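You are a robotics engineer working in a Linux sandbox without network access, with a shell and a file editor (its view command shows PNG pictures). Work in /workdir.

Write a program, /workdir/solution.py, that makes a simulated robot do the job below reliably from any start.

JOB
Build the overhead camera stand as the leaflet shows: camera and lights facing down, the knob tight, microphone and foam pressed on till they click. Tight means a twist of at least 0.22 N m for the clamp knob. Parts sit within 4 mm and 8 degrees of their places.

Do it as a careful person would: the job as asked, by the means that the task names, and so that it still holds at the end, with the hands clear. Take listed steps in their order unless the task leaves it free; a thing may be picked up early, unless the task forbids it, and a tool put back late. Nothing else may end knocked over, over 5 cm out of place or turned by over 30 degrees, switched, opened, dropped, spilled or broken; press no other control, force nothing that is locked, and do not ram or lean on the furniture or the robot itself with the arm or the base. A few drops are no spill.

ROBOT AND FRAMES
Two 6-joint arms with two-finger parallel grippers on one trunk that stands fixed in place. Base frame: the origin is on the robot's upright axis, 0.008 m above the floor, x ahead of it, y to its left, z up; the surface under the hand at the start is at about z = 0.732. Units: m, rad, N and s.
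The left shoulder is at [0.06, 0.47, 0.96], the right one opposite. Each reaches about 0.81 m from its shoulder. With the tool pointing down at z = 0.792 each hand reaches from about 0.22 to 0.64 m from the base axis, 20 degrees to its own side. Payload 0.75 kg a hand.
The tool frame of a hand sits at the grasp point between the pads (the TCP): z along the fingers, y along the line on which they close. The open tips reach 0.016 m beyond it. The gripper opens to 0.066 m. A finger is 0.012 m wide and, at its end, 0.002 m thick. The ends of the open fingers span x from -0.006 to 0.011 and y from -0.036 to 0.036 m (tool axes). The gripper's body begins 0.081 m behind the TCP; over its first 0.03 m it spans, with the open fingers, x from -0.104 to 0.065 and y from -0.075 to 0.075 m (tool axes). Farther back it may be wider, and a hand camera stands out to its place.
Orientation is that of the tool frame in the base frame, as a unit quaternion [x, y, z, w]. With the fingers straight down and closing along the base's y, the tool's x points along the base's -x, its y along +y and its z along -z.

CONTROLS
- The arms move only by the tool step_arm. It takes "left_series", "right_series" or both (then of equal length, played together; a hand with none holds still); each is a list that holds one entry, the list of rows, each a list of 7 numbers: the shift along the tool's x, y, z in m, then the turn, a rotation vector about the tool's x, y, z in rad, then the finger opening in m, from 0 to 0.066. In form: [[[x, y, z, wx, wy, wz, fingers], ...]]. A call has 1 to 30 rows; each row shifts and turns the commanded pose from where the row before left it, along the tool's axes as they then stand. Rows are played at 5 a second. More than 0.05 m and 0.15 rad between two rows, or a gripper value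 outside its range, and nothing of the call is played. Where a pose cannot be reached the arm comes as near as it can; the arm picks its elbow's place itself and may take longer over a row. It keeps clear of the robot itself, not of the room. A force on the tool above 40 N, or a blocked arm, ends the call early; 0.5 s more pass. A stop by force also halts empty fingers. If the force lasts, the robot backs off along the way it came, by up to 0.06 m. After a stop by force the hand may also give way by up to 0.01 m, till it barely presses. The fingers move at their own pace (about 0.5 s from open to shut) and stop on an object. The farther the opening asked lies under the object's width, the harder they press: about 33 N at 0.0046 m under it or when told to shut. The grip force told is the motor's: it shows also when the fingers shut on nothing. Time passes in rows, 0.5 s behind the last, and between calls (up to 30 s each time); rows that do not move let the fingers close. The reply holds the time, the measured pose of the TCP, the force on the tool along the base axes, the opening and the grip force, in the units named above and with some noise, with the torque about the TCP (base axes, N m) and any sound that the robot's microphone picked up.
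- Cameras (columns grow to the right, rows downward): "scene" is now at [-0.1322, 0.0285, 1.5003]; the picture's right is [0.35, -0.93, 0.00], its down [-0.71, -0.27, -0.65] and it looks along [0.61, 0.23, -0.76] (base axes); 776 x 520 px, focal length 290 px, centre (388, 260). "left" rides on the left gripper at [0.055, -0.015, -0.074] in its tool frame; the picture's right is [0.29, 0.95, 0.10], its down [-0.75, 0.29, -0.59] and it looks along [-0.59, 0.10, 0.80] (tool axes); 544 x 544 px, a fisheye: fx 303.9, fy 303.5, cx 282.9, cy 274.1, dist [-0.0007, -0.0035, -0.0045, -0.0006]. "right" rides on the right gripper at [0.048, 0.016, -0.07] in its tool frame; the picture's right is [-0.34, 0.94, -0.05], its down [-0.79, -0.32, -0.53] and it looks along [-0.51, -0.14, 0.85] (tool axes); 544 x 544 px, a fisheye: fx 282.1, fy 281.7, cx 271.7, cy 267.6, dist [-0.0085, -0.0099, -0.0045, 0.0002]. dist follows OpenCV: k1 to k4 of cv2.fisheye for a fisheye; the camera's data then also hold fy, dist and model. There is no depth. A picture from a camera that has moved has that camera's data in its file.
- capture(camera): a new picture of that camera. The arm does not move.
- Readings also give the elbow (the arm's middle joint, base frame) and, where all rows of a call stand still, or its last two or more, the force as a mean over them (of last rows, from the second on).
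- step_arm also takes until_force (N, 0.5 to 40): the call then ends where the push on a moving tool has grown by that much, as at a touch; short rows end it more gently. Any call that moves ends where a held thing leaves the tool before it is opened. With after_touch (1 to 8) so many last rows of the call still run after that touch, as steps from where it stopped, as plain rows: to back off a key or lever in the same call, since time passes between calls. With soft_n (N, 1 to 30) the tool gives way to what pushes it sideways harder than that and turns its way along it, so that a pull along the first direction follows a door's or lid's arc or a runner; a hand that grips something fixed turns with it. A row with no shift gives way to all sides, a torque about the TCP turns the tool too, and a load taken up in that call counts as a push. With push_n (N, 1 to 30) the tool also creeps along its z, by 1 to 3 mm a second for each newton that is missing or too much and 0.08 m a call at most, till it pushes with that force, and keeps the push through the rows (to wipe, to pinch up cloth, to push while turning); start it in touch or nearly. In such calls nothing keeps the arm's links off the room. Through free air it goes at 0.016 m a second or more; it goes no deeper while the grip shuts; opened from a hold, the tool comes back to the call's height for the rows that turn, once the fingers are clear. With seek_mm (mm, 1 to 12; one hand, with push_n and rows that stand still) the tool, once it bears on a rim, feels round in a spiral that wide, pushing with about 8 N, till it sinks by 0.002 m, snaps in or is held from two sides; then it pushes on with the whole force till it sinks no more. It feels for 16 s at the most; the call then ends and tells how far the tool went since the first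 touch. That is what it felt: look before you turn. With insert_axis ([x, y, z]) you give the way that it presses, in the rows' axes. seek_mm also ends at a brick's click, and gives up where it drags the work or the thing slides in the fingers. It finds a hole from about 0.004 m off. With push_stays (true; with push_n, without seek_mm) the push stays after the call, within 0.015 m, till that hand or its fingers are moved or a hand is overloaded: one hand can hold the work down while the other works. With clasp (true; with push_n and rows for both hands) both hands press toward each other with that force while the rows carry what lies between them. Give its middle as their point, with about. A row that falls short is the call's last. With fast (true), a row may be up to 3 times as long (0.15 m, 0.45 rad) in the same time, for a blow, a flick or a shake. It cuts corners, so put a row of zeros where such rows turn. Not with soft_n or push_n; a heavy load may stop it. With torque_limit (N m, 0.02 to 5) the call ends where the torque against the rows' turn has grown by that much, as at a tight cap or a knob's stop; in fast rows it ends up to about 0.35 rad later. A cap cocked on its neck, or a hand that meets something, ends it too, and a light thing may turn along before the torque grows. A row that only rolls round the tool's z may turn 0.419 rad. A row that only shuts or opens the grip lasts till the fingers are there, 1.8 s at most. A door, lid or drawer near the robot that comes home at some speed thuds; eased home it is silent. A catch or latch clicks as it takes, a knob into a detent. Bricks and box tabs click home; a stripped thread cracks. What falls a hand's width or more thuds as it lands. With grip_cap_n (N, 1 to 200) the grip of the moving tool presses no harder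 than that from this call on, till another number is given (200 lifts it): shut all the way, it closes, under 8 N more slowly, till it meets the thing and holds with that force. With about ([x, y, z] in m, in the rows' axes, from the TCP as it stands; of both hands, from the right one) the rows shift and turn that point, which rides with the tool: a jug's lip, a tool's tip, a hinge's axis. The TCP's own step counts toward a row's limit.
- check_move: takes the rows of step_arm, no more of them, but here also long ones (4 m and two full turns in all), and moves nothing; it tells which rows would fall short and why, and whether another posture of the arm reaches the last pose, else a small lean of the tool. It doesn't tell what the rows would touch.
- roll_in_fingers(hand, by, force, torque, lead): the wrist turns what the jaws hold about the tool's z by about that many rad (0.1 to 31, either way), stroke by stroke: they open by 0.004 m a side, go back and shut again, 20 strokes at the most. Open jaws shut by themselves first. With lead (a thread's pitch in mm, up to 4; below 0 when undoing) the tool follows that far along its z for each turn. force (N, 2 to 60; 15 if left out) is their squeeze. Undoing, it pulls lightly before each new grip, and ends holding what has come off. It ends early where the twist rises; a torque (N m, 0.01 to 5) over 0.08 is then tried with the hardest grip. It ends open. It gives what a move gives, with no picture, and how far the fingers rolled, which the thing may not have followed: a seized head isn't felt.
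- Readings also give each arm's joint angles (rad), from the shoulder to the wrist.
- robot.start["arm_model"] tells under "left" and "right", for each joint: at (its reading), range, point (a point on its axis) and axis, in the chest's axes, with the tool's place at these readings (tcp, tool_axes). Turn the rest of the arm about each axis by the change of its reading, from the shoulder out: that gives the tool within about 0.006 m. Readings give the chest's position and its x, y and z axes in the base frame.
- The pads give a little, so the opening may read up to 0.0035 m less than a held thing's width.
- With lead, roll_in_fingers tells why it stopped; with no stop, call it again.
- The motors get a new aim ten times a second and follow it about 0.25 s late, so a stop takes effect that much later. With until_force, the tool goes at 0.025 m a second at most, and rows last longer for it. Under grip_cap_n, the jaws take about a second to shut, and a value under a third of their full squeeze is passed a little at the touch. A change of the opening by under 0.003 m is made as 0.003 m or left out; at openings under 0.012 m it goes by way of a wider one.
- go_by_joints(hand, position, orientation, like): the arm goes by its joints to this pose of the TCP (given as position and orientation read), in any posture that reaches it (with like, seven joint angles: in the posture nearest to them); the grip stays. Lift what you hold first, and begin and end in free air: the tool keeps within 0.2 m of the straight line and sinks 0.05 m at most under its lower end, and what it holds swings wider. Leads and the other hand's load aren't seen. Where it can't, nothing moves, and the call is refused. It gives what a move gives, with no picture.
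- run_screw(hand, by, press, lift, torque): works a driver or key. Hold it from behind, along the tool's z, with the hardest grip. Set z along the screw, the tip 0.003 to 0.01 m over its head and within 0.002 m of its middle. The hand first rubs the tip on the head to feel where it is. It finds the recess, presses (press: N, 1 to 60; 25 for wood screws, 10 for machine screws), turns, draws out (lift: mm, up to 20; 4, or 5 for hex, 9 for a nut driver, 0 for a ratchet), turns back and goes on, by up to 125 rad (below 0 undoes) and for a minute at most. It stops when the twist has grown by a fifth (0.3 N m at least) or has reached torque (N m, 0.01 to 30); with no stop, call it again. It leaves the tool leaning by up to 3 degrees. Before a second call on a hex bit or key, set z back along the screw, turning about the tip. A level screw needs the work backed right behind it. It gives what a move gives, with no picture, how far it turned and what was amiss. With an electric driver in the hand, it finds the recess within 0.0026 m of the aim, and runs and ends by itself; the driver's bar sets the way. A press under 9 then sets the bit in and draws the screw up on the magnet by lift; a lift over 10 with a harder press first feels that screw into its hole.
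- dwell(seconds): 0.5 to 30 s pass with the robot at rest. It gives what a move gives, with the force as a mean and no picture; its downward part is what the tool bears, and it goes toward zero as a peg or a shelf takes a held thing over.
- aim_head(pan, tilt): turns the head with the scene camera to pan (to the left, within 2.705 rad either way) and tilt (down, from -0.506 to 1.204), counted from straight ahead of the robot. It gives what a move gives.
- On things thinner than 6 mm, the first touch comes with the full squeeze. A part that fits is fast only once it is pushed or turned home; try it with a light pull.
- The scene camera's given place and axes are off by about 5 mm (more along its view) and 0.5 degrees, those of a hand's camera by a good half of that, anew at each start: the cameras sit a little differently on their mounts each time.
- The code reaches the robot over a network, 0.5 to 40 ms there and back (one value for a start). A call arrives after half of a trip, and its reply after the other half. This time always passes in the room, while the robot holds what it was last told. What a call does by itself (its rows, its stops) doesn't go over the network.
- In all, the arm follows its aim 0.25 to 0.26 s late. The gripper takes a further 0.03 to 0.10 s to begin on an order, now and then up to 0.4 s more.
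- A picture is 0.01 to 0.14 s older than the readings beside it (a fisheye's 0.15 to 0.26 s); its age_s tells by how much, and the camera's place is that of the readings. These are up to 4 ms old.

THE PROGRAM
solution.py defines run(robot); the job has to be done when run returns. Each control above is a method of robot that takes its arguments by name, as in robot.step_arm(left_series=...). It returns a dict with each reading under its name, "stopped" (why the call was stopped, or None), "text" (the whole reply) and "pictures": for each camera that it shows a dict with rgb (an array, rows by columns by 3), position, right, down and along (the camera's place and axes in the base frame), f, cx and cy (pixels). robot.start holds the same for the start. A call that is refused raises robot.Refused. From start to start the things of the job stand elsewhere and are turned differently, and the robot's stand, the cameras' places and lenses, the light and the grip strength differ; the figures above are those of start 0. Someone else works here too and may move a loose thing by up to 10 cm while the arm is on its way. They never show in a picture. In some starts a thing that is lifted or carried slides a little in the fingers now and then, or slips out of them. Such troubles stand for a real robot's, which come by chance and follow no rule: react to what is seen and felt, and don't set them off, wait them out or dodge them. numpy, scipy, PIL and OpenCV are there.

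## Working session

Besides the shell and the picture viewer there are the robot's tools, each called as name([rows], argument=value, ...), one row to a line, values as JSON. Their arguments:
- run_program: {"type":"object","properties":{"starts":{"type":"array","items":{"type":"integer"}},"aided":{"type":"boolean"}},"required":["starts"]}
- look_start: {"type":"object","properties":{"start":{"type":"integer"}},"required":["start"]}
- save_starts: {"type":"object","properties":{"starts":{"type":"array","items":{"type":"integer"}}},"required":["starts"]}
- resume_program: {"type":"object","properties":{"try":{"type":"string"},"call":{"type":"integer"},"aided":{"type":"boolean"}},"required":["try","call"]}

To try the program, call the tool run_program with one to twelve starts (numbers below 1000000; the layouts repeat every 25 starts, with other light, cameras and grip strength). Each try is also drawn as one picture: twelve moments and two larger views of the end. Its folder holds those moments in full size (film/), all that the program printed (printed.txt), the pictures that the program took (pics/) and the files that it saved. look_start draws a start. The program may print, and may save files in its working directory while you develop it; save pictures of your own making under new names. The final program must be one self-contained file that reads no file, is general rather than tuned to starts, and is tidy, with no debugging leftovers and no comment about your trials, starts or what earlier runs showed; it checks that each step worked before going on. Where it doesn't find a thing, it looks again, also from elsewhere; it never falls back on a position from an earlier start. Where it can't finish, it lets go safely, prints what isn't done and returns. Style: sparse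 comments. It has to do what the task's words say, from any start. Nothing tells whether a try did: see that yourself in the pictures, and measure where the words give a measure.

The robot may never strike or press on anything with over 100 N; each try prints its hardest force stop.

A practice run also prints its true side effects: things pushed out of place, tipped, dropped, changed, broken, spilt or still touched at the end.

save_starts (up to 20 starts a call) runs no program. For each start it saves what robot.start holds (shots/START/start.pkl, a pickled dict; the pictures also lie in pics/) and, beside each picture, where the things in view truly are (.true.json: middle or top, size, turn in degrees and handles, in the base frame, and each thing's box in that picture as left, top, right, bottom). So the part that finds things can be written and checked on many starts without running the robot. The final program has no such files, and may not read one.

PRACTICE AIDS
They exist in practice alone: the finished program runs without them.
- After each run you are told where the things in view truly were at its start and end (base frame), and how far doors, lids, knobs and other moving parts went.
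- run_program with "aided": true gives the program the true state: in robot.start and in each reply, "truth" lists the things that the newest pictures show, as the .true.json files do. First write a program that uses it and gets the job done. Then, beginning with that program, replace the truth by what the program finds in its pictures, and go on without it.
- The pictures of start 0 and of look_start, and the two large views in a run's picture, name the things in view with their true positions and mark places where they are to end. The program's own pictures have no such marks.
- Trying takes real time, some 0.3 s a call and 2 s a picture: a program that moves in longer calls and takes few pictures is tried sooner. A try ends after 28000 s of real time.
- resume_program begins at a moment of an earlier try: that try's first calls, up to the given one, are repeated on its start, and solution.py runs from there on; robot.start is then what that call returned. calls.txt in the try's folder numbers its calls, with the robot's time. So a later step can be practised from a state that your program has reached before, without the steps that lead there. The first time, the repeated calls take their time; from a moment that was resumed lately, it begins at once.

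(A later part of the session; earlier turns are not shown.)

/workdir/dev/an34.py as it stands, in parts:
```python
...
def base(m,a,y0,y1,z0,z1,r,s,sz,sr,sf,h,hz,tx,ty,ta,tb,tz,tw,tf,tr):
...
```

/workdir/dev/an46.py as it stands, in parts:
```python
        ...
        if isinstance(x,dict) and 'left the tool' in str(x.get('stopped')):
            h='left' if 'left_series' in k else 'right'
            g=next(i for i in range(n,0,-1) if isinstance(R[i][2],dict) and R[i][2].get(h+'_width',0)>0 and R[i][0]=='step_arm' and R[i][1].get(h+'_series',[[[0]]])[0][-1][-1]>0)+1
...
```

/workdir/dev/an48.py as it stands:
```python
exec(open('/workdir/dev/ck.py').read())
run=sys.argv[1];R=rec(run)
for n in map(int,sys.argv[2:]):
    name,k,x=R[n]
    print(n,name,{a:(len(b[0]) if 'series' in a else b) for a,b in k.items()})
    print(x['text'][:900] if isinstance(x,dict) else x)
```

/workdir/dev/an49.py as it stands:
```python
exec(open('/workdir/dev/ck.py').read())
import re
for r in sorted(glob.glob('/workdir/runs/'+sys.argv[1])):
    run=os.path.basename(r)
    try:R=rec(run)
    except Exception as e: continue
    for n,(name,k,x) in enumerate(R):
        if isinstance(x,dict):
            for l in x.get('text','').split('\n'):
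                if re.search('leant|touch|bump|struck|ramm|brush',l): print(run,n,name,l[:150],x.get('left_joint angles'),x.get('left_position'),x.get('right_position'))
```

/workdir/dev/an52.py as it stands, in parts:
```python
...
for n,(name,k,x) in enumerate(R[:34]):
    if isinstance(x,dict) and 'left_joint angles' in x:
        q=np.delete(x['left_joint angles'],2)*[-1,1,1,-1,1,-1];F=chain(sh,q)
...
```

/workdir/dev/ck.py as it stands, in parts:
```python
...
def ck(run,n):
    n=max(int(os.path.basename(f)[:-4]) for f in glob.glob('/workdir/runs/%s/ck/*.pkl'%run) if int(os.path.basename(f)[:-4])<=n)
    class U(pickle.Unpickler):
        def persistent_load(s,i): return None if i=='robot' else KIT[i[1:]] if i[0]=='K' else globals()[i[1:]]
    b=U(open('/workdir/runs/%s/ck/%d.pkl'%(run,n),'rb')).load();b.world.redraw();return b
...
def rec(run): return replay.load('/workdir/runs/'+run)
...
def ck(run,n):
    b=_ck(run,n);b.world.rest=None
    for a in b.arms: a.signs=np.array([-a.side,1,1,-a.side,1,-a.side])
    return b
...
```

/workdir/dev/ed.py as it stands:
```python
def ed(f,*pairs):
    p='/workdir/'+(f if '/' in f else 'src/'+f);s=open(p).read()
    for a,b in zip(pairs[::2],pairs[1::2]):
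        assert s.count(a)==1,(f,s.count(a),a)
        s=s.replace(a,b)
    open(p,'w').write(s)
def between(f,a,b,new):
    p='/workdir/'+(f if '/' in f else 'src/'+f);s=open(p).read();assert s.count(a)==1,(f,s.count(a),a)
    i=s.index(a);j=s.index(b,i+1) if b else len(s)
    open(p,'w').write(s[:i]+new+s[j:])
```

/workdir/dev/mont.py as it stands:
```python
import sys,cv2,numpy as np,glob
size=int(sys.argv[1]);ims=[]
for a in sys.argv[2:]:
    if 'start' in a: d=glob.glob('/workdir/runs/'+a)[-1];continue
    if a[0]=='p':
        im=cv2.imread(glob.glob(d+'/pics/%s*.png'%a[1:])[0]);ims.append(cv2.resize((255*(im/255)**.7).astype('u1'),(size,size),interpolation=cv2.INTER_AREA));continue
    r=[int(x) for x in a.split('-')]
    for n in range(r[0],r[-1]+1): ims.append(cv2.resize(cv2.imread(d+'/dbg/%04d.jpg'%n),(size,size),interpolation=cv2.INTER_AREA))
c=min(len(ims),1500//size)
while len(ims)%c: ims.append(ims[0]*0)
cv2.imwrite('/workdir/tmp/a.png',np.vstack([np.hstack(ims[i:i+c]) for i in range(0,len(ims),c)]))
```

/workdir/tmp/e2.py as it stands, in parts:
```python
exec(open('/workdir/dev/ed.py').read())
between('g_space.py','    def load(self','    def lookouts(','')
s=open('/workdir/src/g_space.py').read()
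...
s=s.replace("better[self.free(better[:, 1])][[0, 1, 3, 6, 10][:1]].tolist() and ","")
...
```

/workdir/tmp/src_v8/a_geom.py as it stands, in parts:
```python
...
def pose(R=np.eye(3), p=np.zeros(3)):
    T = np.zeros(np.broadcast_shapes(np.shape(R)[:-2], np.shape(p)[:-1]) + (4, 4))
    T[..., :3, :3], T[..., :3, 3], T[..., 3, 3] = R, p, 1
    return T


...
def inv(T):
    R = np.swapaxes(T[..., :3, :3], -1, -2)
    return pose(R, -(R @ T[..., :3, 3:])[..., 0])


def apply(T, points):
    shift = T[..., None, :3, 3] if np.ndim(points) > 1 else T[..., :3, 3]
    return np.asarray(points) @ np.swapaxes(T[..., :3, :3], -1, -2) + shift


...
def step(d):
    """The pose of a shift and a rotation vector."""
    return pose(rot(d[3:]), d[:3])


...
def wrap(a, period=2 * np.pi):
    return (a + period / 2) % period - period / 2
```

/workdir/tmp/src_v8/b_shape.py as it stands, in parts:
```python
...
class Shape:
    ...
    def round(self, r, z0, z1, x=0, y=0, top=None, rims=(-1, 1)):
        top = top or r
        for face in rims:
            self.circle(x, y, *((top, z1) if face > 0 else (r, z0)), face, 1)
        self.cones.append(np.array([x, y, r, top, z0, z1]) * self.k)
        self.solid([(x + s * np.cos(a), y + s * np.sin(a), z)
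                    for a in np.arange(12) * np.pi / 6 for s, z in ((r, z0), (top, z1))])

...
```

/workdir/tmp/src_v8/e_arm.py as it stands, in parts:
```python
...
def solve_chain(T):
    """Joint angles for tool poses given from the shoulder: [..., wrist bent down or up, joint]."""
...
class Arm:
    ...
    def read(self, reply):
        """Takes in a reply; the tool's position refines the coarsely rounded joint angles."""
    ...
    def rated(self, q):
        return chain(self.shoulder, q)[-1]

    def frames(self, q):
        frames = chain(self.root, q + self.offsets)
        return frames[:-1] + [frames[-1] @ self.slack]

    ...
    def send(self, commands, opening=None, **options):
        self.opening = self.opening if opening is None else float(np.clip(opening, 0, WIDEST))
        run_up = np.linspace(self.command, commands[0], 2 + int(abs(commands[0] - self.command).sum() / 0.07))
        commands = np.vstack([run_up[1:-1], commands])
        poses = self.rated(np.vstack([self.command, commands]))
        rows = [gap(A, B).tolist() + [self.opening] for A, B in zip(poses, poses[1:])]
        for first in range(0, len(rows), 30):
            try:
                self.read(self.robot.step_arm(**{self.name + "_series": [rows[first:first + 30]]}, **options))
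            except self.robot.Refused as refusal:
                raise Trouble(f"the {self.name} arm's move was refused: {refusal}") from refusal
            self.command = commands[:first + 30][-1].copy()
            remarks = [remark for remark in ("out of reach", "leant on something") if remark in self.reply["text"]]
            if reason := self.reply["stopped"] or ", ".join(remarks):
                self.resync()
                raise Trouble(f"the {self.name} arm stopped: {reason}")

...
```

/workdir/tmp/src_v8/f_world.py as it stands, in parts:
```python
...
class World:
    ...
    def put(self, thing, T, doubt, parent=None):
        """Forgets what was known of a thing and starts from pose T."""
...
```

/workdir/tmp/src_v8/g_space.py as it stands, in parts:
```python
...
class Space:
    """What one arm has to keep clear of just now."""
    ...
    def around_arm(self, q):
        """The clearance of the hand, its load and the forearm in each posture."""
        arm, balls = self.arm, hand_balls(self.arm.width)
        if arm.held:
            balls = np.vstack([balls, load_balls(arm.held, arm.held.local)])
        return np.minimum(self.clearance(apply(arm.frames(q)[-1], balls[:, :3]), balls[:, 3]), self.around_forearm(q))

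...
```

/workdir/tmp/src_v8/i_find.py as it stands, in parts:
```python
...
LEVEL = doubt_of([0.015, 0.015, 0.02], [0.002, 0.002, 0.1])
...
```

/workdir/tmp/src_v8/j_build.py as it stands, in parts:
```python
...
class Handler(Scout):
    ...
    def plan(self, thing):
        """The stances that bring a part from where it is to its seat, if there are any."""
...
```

```bash
cd /workdir; python3 dev/sum.py '03[45]*' | cut -c1-260; python3 dev/an49.py '03[45]*'; grep -v "board\|track ok" runs/035_start121/log.txt | awk '$1>85' | cut -c1-190 | head -50
```

```text
106: post@65 @101x1 yoke@170 @208x2 spac@280x2 boom@349 @391 @428x2 wash@503x1 knob@561x2 tigh@637x34[tw48] batt@1143 @1181x1 weig@1239x1 came@1290x1 firs@1367x1 seco@1429x1 micr@1519x1[1575 snap]F19 foam@1581x1[1631 snap] END@1661 t 2513 cpu 272
103: post@63 @103x1 yoke@174 @218x2 spac@306x2 boom@385x2 wash@455x2 knob@530x2 tigh@613x21[tw44] batt@956x1 @1042x1 weig@1092x1 came@1157x1 firs@1221 @1260x1 seco@1328x1 micr@1459x1[1514 the microphone gives way wit]F19 @1531[1550 snap]F20 foam@1566x1[1614 sn
107: post@69 @103x1 yoke@171x2 spac@244x2 boom@323[350 SLIP] @354x4 wash@468x1 knob@533x1 tigh@599x12[tw44] batt@848x1 @930x2 weig@995x1 came@1052 @1089x2 firs@1158x1 seco@1233x1 micr@1339x1[1401 snap]F21 foam@1411x1[1465 snap] END@1505 t 2219 cpu 219
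109: post@67 @102x1 yoke@171x2 spac@242x2 boom@322 @362x2 wash@446x1 knob@522x1 tigh@570x23[tw40] batt@943x1 weig@1000x1 came@1066x1 firs@1136 @1174x1 seco@1238x1 micr@1358x1[1419 snap]F19 foam@1425x1[1477 snap] END@1521 t 2202 cpu 233
113: post@139x1 yoke@194 @236x2 spac@303x2 boom@373x2 wash@443x1 knob@502x1 tigh@564x17[tw49] batt@881x1 weig@934x1 came@990x1 firs@1044x1 seco@1112x1 micr@1209x1[1257 snap] foam@1263x1[1317 snap] END@1371 t 2016 cpu 211
119: post@59x1 yoke@124 @162x2 spac@284x2 boom@370 @406x2 wash@475x1 knob@533x1 tigh@595x23[tw52] batt@961x2 weig@1037x1 came@1102x2 firs@1178 @1223x4 seco@1336x1 micr@1439x1[1495 snap] foam@1501x1[1554 snap] END@1618 t 2428 cpu 262
120: post@65[89 badclose] @93 @128x1 yoke@195 @234x2 spac@335[345 nograsp] @347[355 nograsp] @357[365 nograsp] @367[375 nograsp] @377[385 nograsp] @387[395 nograsp] @397[405 nograsp] @407[415 nograsp] @417[425 nograsp] @427[435 nograsp] @437[445 nograsp] @447[
121: post@75[100 thud] @110[138 the fingers don't get round ] @141[202 nostand] @207[229 nostand] @234[295 nostand] @300[322 nostand] @327[349 nostand] @354[376 nostand] @381[403 nostand] @408[430 nostand] @435[457 nostand] @462[484 nostand] @489[511 nostand] 
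124: post@59x1 yoke@126 @167x2 spac@235x2 boom@303x2 wash@372x1 knob@426x1 tigh@488x6[tw49] batt@660 @697 @733x2 weig@803x1 came@863x1 firs@924x1 seco@983 @1021x1 micr@1101x1[1151 snap] foam@1157x1[1214 snap] END@1245 t 1886 cpu 219
89: post@67x1 yoke@129x2 spac@208x2 boom@283x2 wash@355[394 shifted] @399x7[530 shifted] @535[561 nograsp] @563x1[612 shifted] @617x1 knob@649x2 tigh@723x16[tw42] batt@1035 @1071x1 weig@1131x1 came@1193x1 firs@1249x1 seco@1308 @1348x1 micr@1437x1[1487 the micr
93: post@61x1 yoke@123x2 spac@193x2 boom@264 @305x2 wash@372x1 knob@426x1 tigh@486x8[tw48] batt@698 @736x3 weig@823x2 came@894x1 firs@958x1 seco@1019x2[1069 thud, thud, thud] firs@1239 @1588 END@1871 t 3116 cpu 448
97: post@65x1 yoke@125x2 spac@198x2 boom@271 @308x2 wash@375x2 knob@455x1[505 shifted] @510x1 tigh@540x8[tw53] batt@754 @791x1 weig@853x1 came@915x1 firs@979x1 seco@1035x1 micr@1132x1[1184 snap] foam@1190x1[1242 snap] END@1287 t 2008 cpu 191
95    l at part [0.2 0.1 0.5 5.4 -1.3 2.3] F [-0.900 0.900 -0.600] w 33.0 
96    l closed 19.19 F [1.8 -1.5 0.7] w 18.5 
99    in hand vs plan [-0.3 0.2 0.4 5.9 -0.0 -1.2]
99 plan post ((left [0.318 0.120 0.767] lean 15 w 19 0.4) (right [0.318 0.120 0.767] lean 45 w 19 3.7) (right [0.442 0.086 0.758] lean 45 w 19 2))
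100 EVENT thud None
103     see 77 l post rival ok 0.63 n99 s0 [6.9 -0.4 1.2 3.2 87.7 11.7]
103     see 78 l base track BAD 0.05 n385 s1 [0.8 -0.0 -0.6 -1.2 0.9 0.1]
103     see 80 l weight track BAD 0.10 n109 s5 [-1.8 -0.6 -0.9 12.6 -37.5 -1.7]
105    l h 16.6 [-7.1 -3.4 -0.4 4.2 0.9 -22.0] F [5.9 4.1 2.3] w 18.5 
106    l h 9.0 [-7.6 -4.9 0.1 -0.4 3.3 -14.1] F [3.8 3.1 3.0] w 18.5 
107    l h 0.9 [-8.1 -4.9 -1.2 3.6 4.0 -30.2] F [5.6 2.4 4.6] w 18.5 
110 ===== post t 188 cpu 44
115     see 81 l base track BAD 0.07 n645 s2 [0.3 -1.7 -0.6 -4.1 -2.0 -0.6]
115     see 83 l post recognise foot 23 ok 0.60 n149 s0 [10.9 2.2 -6.2 12.4 90.9 10.1]
119     see 84 l base track BAD 0.08 n744 s1 [0.2 -1.3 0.3 -0.2 0.7 3.1]
119     see 88 l post dispute 0.08 ok 0.51 n184 s0 [-3.1 -1.0 2.5 21.8 -73.3 5.2]
119   misfit post 127.3 12.2 91.7
119 plan post ((right [0.321 0.127 0.770] lean 40 w 19 2) (right [0.441 0.086 0.758] lean 45 w 19 2))
138 TROUBLE the fingers don't get round the post
141 ===== post t 232 cpu 47
148     see 91 l base track BAD 0.05 n759 s1 [-0.8 -0.4 -0.6 -0.6 -0.5 0.0]
148     see 95 l post recognise foot 22 ok 0.55 n149 s0 [4.5 3.0 -6.9 71.6 40.3 -108.0]
152     see 96 l base track BAD 0.08 n738 s1 [0.1 0.3 -1.1 -0.9 -0.2 -0.2]
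152     see 99 l post track BAD 0.20 n217 s5 [-1.2 -0.8 -1.2 0.9 41.1 89.9]
152     see 100 l base track BAD 0.07 n899 s2 [0.9 0.1 -0.9 -0.5 -0.7 -4.5]
156 lead [0.372 0.041 0.758] ((0.7 post))
160     see 103 l base track BAD 0.05 n854 s2 [0.3 0.9 0.2 0.8 -1.3 7.6]
160     see 107 l post recognise foot -22 BAD 0.51 n204 s0 
160     see 108 l post recognise foot 18 ok 0.79 n140 s0 
164     see 109 l base track BAD 0.05 n764 s3 [-0.1 -0.2 1.0 2.1 -0.2 8.3]
164     see 112 l post recognise foot 21 ok 0.83 n147 s0 [3.7 0.0 0.3 0.9 -25.8 -5.1]
168     see 113 l base track BAD 0.05 n589 s1 [0.8 -1.0 -0.5 -0.7 0.2 -6.4]
168     see 117 l post dispute 0.00 ok 0.70 n229 s0 [-0.9 -0.3 -0.3 0.8 -3.2 -2.4]
168   misfit post 88.0 19.3 97.4
168 plan post ((left [0.394 0.012 0.777] lean 19 w 19 1) (left [0.441 0.086 0.758] lean 75 w 19 5.8))
177    l at part [-0.0 0.7 0.8 -2.5 2.2 3.7] F [-0.7 3.0 1.4] w 33.6 
178    l closed 19.17 F [-0.1 3.1 1.8] w 18.5 
181    in hand vs plan [0.9 2.0 0.1 18.8 -5.0 2.8]
181 plan post ((left [0.441 0.086 0.758] lean 75 w 19 5.9))
186     see 122 l base track BAD 0.03 n180 s2 [-2.2 0.8 -0.6 -0.8 1.3 -5.7]
193     see 124 l base track BAD 0.03 n146 s1 [0.4 2.5 -0.6 1.0 0.2 -6.8]
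194     see 125 r base track BAD 0.04 n698 s2 [-2.5 0.8 0.3 -2.7 1.7 4.3]
198     see 127 r base recognise foot 5 BAD 0.08 n750 s0 [7.8 -69.5 -4.5 2.3 -0.1 -644.1]
202     see 128 r base recognise foot 3 BAD 0.31 n883 s0 [24.7 -103.0 -6.7 5.4 -0.9 -364.5]
202 TROUBLE the stand isn't where it was
207 ===== post t 333 cpu 63
207 plan post ((left [0.441 0.086 0.757] lean 74 w 19 5.7))
213     see 131 l base track BAD 0.03 n168 s1 [-1.3 0.7 -0.0 -0.1 0.3 -9.5]
220     see 133 l base track BAD 0.02 n140 s0 [0.0 -0.2 0.1 -0.2 -0.3 -10.5]
221     see 134 r base track BAD 0.04 n700 s0 [1.2 -0.2 -0.1 -0.8 0.2 -5.8]
```

```bash
cd /workdir && python3 dev/an48.py 035_start121 100 101 | cut -c1-400; cat > dev/an64.py <<'EOF'
# commanded path of a travel call vs model: clearance along the rows
exec(open('/workdir/dev/ck.py').read())
run='035_start121';b=ck(run,75);w=b.world;R=rec(run);t=b.things['post']
P=b.plan(t);print([(s.arm.name,s.T[:3,3],s.q) for s in P])
a=P[0].arm;a.read(R[96][2]);w.put(t,t.pose,LEVEL,a);a.read(R[98][2]);print(a.q)
for n in (100,101):
    name,k,r=R[n];print(n,name,r['left_joint angles'],r['time_s'])
    if name=='step_arm':
        T=a.rated(a.q);q=a.q
        for row in k['left_series'][0]:
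            T=T@step(np.array(row[:6]));both=solve_chain(inv(a.shoulder)@T);both=q+wrap(both-q);q=both[abs(both-q).sum(1).argmin()]
            F=a.frames(q)[-1]@t.local
            print(q,'%.0f'%(Space(w,a).around_arm(q)*1000),(apply(inv(b.base.pose)@F,np.array([[0,0,0],[0,0,.21]]))*1000).round().ravel())
EOF
python3 dev/an64.py
```

```text
100 step_arm {'left_series': 23}
time_s: 175.6
left_position: [0.338, 0.1016, 0.809]
left_orientation: [0.489, 0.861, -0.069, 0.126]
left_wrist_force: [7.0, -2.8, -2.0]
left_ft_torque: [0.02, -0.04, 0.32]
left_width: 0.0185
left_grip_force: 33.1
left_joint angles: [0.911, 0.452, 0.0, 1.862, 0.059, 0.543, -0.169]
left_elbow: [0.173, 0.3241, 1.204]
right_position: [0.3266, -0.4452, 1.1134]
right_orientation: [-0.047, 0.992, 0.004, 0.121]
right_wrist_force: [-0.6, -0.7, -1.5]
right_ft_torque: [0.04, -0.02, 0.02]
right_width: 0.0661
right_grip_force: 0.0
right_joint angles: [0.096, -0.447, 0.0, 1.847, -0.005, 1.499, 0.002]
right_elbow: [-0.0161, -0.4771, 1.2561]
left joints allow a turn about the tool's z of: [2.793, -3.142]
chest position: [0.0003, -0.0, 0.96]
chest axes: [[1.0, 0.0, -0.0001], [0.0, 1.0, 0.0], [0.0001, 0.0, 1.0]]
head pan, tilt: [0.0, 0.901]
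heard: thud
101 go_by_joints {'hand': 'left', 'position': [0.3429059437051913, 0.09549398557386019, 0.8213749141628074], 'like': [0.9103982496983198, 0.43310185314497157, 0.0, 1.8507569693805777, 0.06140129298826149, 0.5405540929598455, -0.16863415925149922], 'orientation': [0.48687805400181683, 0.8588611143129765, -0.07562285725442801, 0.1399590308381446]}
time_s: 176.4
left_position: [0.3383, 0.1019, 0.809]
left_orientation: [0.489, 0.861, -0.069, 0.126]
left_wrist_force: [-0.1, 1.1, -0.8]
left_ft_torque: [-0.01, -0.06, 0.04]
left_width: 0.0185
left_grip_force: 33.4
left_joint angles: [0.909, 0.452, 0.0, 1.864, 0.061, 0.543, -0.173]
left_elbow: [0.173, 0.3241, 1.204]
right_position: [0.3266, -0.4452, 1.1134]
right_orientation: [-0.047, 0.992, 0.004, 0.121]
right_wrist_force: [-0.1, 0.3, -0.9]
right_ft_torque: [0.04, -0.04, 0.02]
right_width: 0.0661
right_grip_force: 0.0
right_joint angles: [0.096, -0.447, 0.0, 1.847, -0.005, 1.499, 0.002]
right_elbow: [-0.0161, -0.4771, 1.2561]
chest position: [0.0002, -0.0, 0.96]
chest axes: [[1.0, 0.0, 0.0], [0.0, 1.0, 0.0], [0.0, 0.0, 1.0]]
head pan, tilt: [0.0, 0.901]
[('left', array([0.52, 0.1 , 0.75]), array([-0.7 ,  1.09,  0.87, -0.28,  0.64, -2.42])), ('left', array([0.45, 0.22, 0.76]), array([-0.57,  0.73,  1.6 ,  0.4 ,  1.21,  0.61])), ('left', array([0.45, 0.22, 0.76]), array([-0.02,  0.59,  2.11, -1.32,  0.79,  2.51])), ('left', array([0.44, 0.09, 0.76]), array([-0.55,  0.55,  1.68, -1.07,  0.74, -1.37]))]
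[-0.66  0.98  0.91 -0.16  1.04  0.63]
100 step_arm [0.911, 0.452, 0.0, 1.862, 0.059, 0.543, -0.169] 175.6
[-0.67  0.98  0.92 -0.16  1.04  0.62] -13 [ -6.  71.  20. 193. 138.  25.]
[-0.68  0.97  0.93 -0.17  1.03  0.61] -11 [ -2.  65.  20. 197. 132.  26.]
[-0.71  0.95  0.97 -0.18  1.02  0.58] 1 [ 11.  45.  20. 210. 112.  26.]
[-0.74  0.94  0.99 -0.2   1.02  0.56] -3 [ 21.  30.  20. 220.  97.  26.]
[-0.76  0.93  1.01 -0.2   1.01  0.54] -3 [ 27.  19.  22. 225.  88.  27.]
[-0.78  0.9   1.05 -0.19  1.    0.47] -2 [ 33.   5.  28. 229.  80.  32.]
[-0.82  0.86  1.1  -0.17  0.98  0.4 ] -2 [ 40. -12.  34. 233.  70.  38.]
[-0.84  0.83  1.13 -0.16  0.97  0.34] 2 [ 44. -25.  39. 235.  62.  42.]
[-0.86  0.8   1.17 -0.15  0.95  0.3 ] 9 [ 49. -37.  46. 238.  54.  51.]
[-0.89  0.76  1.22 -0.13  0.92  0.25] 18 [ 53. -49.  54. 241.  44.  60.]
[-0.91  0.74  1.26 -0.13  0.9   0.21] 21 [ 54. -62.  56. 239.  37.  62.]
[-0.92  0.7   1.33 -0.14  0.87  0.15] 19 [ 51. -79.  54. 231.  29.  59.]
[-0.94  0.67  1.39 -0.15  0.85  0.1 ] 18 [ 48. -94.  53. 224.  21.  56.]
[-0.93  0.65  1.45 -0.14  0.8   0.09] 17 [ 40. -92.  52. 214.  26.  58.]
[-0.92  0.61  1.53 -0.12  0.72  0.08] 19 [ 28. -88.  49. 199.  32.  62.]
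[-0.91  0.58  1.6  -0.1   0.65  0.07] 24 [ 16. -86.  47. 186.  37.  66.]
[-0.91  0.55  1.65 -0.09  0.62  0.08] 23 [  6. -88.  46. 176.  34.  65.]
[-0.9   0.52  1.72 -0.09  0.6   0.11] 20 [ -7. -96.  44. 166.  22.  61.]
[-0.9   0.5   1.77 -0.09  0.59  0.13] 18 [ -18. -103.   41.  158.   10.   56.]
[-0.91  0.49  1.81 -0.1   0.58  0.17] 13 [ -26. -114.   36.  154.   -8.   47.]
[-0.92  0.47  1.85 -0.1   0.57  0.2 ] 8 [ -34. -124.   32.  150.  -25.   39.]
[-0.93  0.47  1.87 -0.11  0.56  0.22] 6 [ -38. -129.   30.  148.  -33.   35.]
[-0.93  0.47  1.88 -0.11  0.56  0.22] 5 [ -39. -131.   29.  147.  -35.   34.]
101 go_by_joints [0.909, 0.452, 0.0, 1.864, 0.061, 0.543, -0.173] 176.4
```

```bash
cd /workdir && python3 - <<'EOF'
exec(open('/workdir/dev/ed.py').read())
ed('dev/an64.py',"""P=b.plan(t);print([(s.arm.name,s.T[:3,3],s.q) for s in P])
a=P[0].arm;a.read(R[96][2]);w.put(t,t.pose,LEVEL,a)""","""a=b.arms[0];a.read(R[96][2]);w.put(t,a.pose@inv(ck(run,110).things['post'].tried[-1]),LEVEL,a)""")
EOF
python3 dev/an64.py; grep -v "board\|track ok" runs/035_start121/log.txt | awk '$1>70 && $1<96' | cut -c1-250 
```

```text
[-0.66  0.98  0.91 -0.16  1.04  0.63]
100 step_arm [0.911, 0.452, 0.0, 1.862, 0.059, 0.543, -0.169] 175.6
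[-0.67  0.98  0.92 -0.16  1.04  0.62] -12 [ -6.  68.  29. 192. 136.  26.]
[-0.68  0.97  0.93 -0.17  1.03  0.61] -12 [ -2.  62.  29. 197. 130.  26.]
[-0.71  0.95  0.97 -0.18  1.02  0.58] 2 [ 12.  42.  29. 210. 111.  26.]
[-0.74  0.94  0.99 -0.2   1.02  0.56] -1 [ 21.  28.  29. 219.  96.  26.]
[-0.76  0.93  1.01 -0.2   1.01  0.54] -2 [ 27.  16.  31. 225.  86.  28.]
[-0.78  0.9   1.05 -0.19  1.    0.47] 2 [ 33.   2.  37. 229.  78.  32.]
[-0.82  0.86  1.1  -0.17  0.98  0.4 ] 1 [ 40. -15.  43. 233.  68.  38.]
[-0.84  0.83  1.13 -0.16  0.97  0.34] 6 [ 45. -28.  48. 235.  60.  43.]
[-0.86  0.8   1.17 -0.15  0.95  0.3 ] 13 [ 49. -39.  55. 238.  52.  51.]
[-0.89  0.76  1.22 -0.13  0.92  0.25] 23 [ 54. -52.  63. 241.  43.  61.]
[-0.91  0.74  1.26 -0.13  0.9   0.21] 24 [ 54. -64.  65. 239.  36.  63.]
[-0.92  0.7   1.33 -0.14  0.87  0.15] 21 [ 51. -81.  63. 231.  27.  59.]
[-0.94  0.67  1.39 -0.15  0.85  0.1 ] 22 [ 49. -96.  62. 224.  20.  56.]
[-0.93  0.65  1.45 -0.14  0.8   0.09] 20 [ 40. -94.  60. 214.  24.  58.]
[-0.92  0.61  1.53 -0.12  0.72  0.08] 22 [ 28. -91.  58. 199.  31.  62.]
[-0.91  0.58  1.6  -0.1   0.65  0.07] 27 [ 17. -89.  56. 186.  36.  66.]
[-0.91  0.55  1.65 -0.09  0.62  0.08] 28 [  7. -91.  55. 176.  33.  66.]
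[-0.9   0.52  1.72 -0.09  0.6   0.11] 25 [ -7. -98.  53. 166.  20.  61.]
[-0.9   0.5   1.77 -0.09  0.59  0.13] 21 [ -17. -106.   50.  159.    9.   56.]
[-0.91  0.49  1.81 -0.1   0.58  0.17] 16 [ -26. -117.   45.  155.   -9.   47.]
[-0.92  0.47  1.85 -0.1   0.57  0.2 ] 12 [ -34. -127.   41.  150.  -26.   39.]
[-0.93  0.47  1.87 -0.11  0.56  0.22] 9 [ -38. -132.   39.  148.  -34.   35.]
[-0.93  0.47  1.88 -0.11  0.56  0.22] 7 [ -39. -134.   38.  147.  -36.   34.]
101 go_by_joints [0.909, 0.452, 0.0, 1.864, 0.061, 0.543, -0.173] 176.4
75     see 56 r post track BAD 0.38 n215 s1 [-0.0 0.4 0.2 2.9 2.1 -6.5]
75     see 58 r camera recognise foot 4 ok 0.86 n277 s0 
75     see 59 r post recognise foot -2 ok 0.69 n113 s0 
75 ===== post t 130 cpu 33
79     see 65 r post recognise foot 6 ok 0.55 n180 s0 [1.6 1.2 -0.9 4.8 -38.4 -103.5]
83     see 72 r post dispute 0.31 ok 0.65 n138 s0 [-4.8 -4.4 -8.6 -6.4 41.1 311.2]
83   misfit post 76.5 -2.2 92.5
83 plan post ((left [0.518 0.097 0.755] lean 14 w 19 0.9) (left [0.318 0.120 0.767] lean 15 w 19 0.4) (right [0.318 0.120 0.767] lean 45 w 19 3.7) (right [0.442 0.086 0.758] lean 45 w 19 2))
95    l at part [0.2 0.1 0.5 5.4 -1.3 2.3] F [-0.900 0.900 -0.600] w 33.0 
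```

```bash
cd /workdir && grep "post" runs/035_start121/log.txt | awk '$1<104' | cut -c1-100; python3 dev/mont.py 370 035_start121 56 59 65 71 72 73 74 75
```

```text
45     see 13 l post recognise foot 9 ok 0.57 n184 s0 
49     see 17 l post track ok 0.69 n137 s3 [-2.3 -2.0 3.1 -20.1 7.7 -10.5]
59     see 32 r post track BAD 0.06 n10 s0 [-0.1 -0.1 0.2 -0.1 0.2 0.3]
75     see 56 r post track BAD 0.38 n215 s1 [-0.0 0.4 0.2 2.9 2.1 -6.5]
75     see 59 r post recognise foot -2 ok 0.69 n113 s0 
75 ===== post t 130 cpu 33
79     see 65 r post recognise foot 6 ok 0.55 n180 s0 [1.6 1.2 -0.9 4.8 -38.4 -103.5]
83     see 71 r post track ok 0.54 n185 s1 [-0.3 -0.0 0.1 3.9 -5.8 -7.3]
83     see 72 r post dispute 0.31 ok 0.65 n138 s0 [-4.8 -4.4 -8.6 -6.4 41.1 311.2]
83   misfit post 76.5 -2.2 92.5
83 plan post ((left [0.518 0.097 0.755] lean 14 w 19 0.9) (left [0.318 0.120 0.767] lean 15 w 19 0.4
90     see 73 l post track ok 0.68 n138 s2 [1.9 0.4 -0.8 -0.2 -2.7 -20.1]
93     see 74 l post track ok 0.73 n136 s0 [0.2 0.2 0.1 -1.9 1.8 1.7]
99     see 75 l post track ok 0.64 n95 s0 [-0.2 -0.2 1.0 5.1 6.7 -5.6]
99 plan post ((left [0.318 0.120 0.767] lean 15 w 19 0.4) (right [0.318 0.120 0.767] lean 45 w 19 3.
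103     see 76 l post track ok 0.44 n106 s6 [-0.3 -2.4 -0.7 28.8 2.8 -8.3]
103     see 77 l post rival ok 0.63 n99 s0 [6.9 -0.4 1.2 3.2 87.7 11.7]
```

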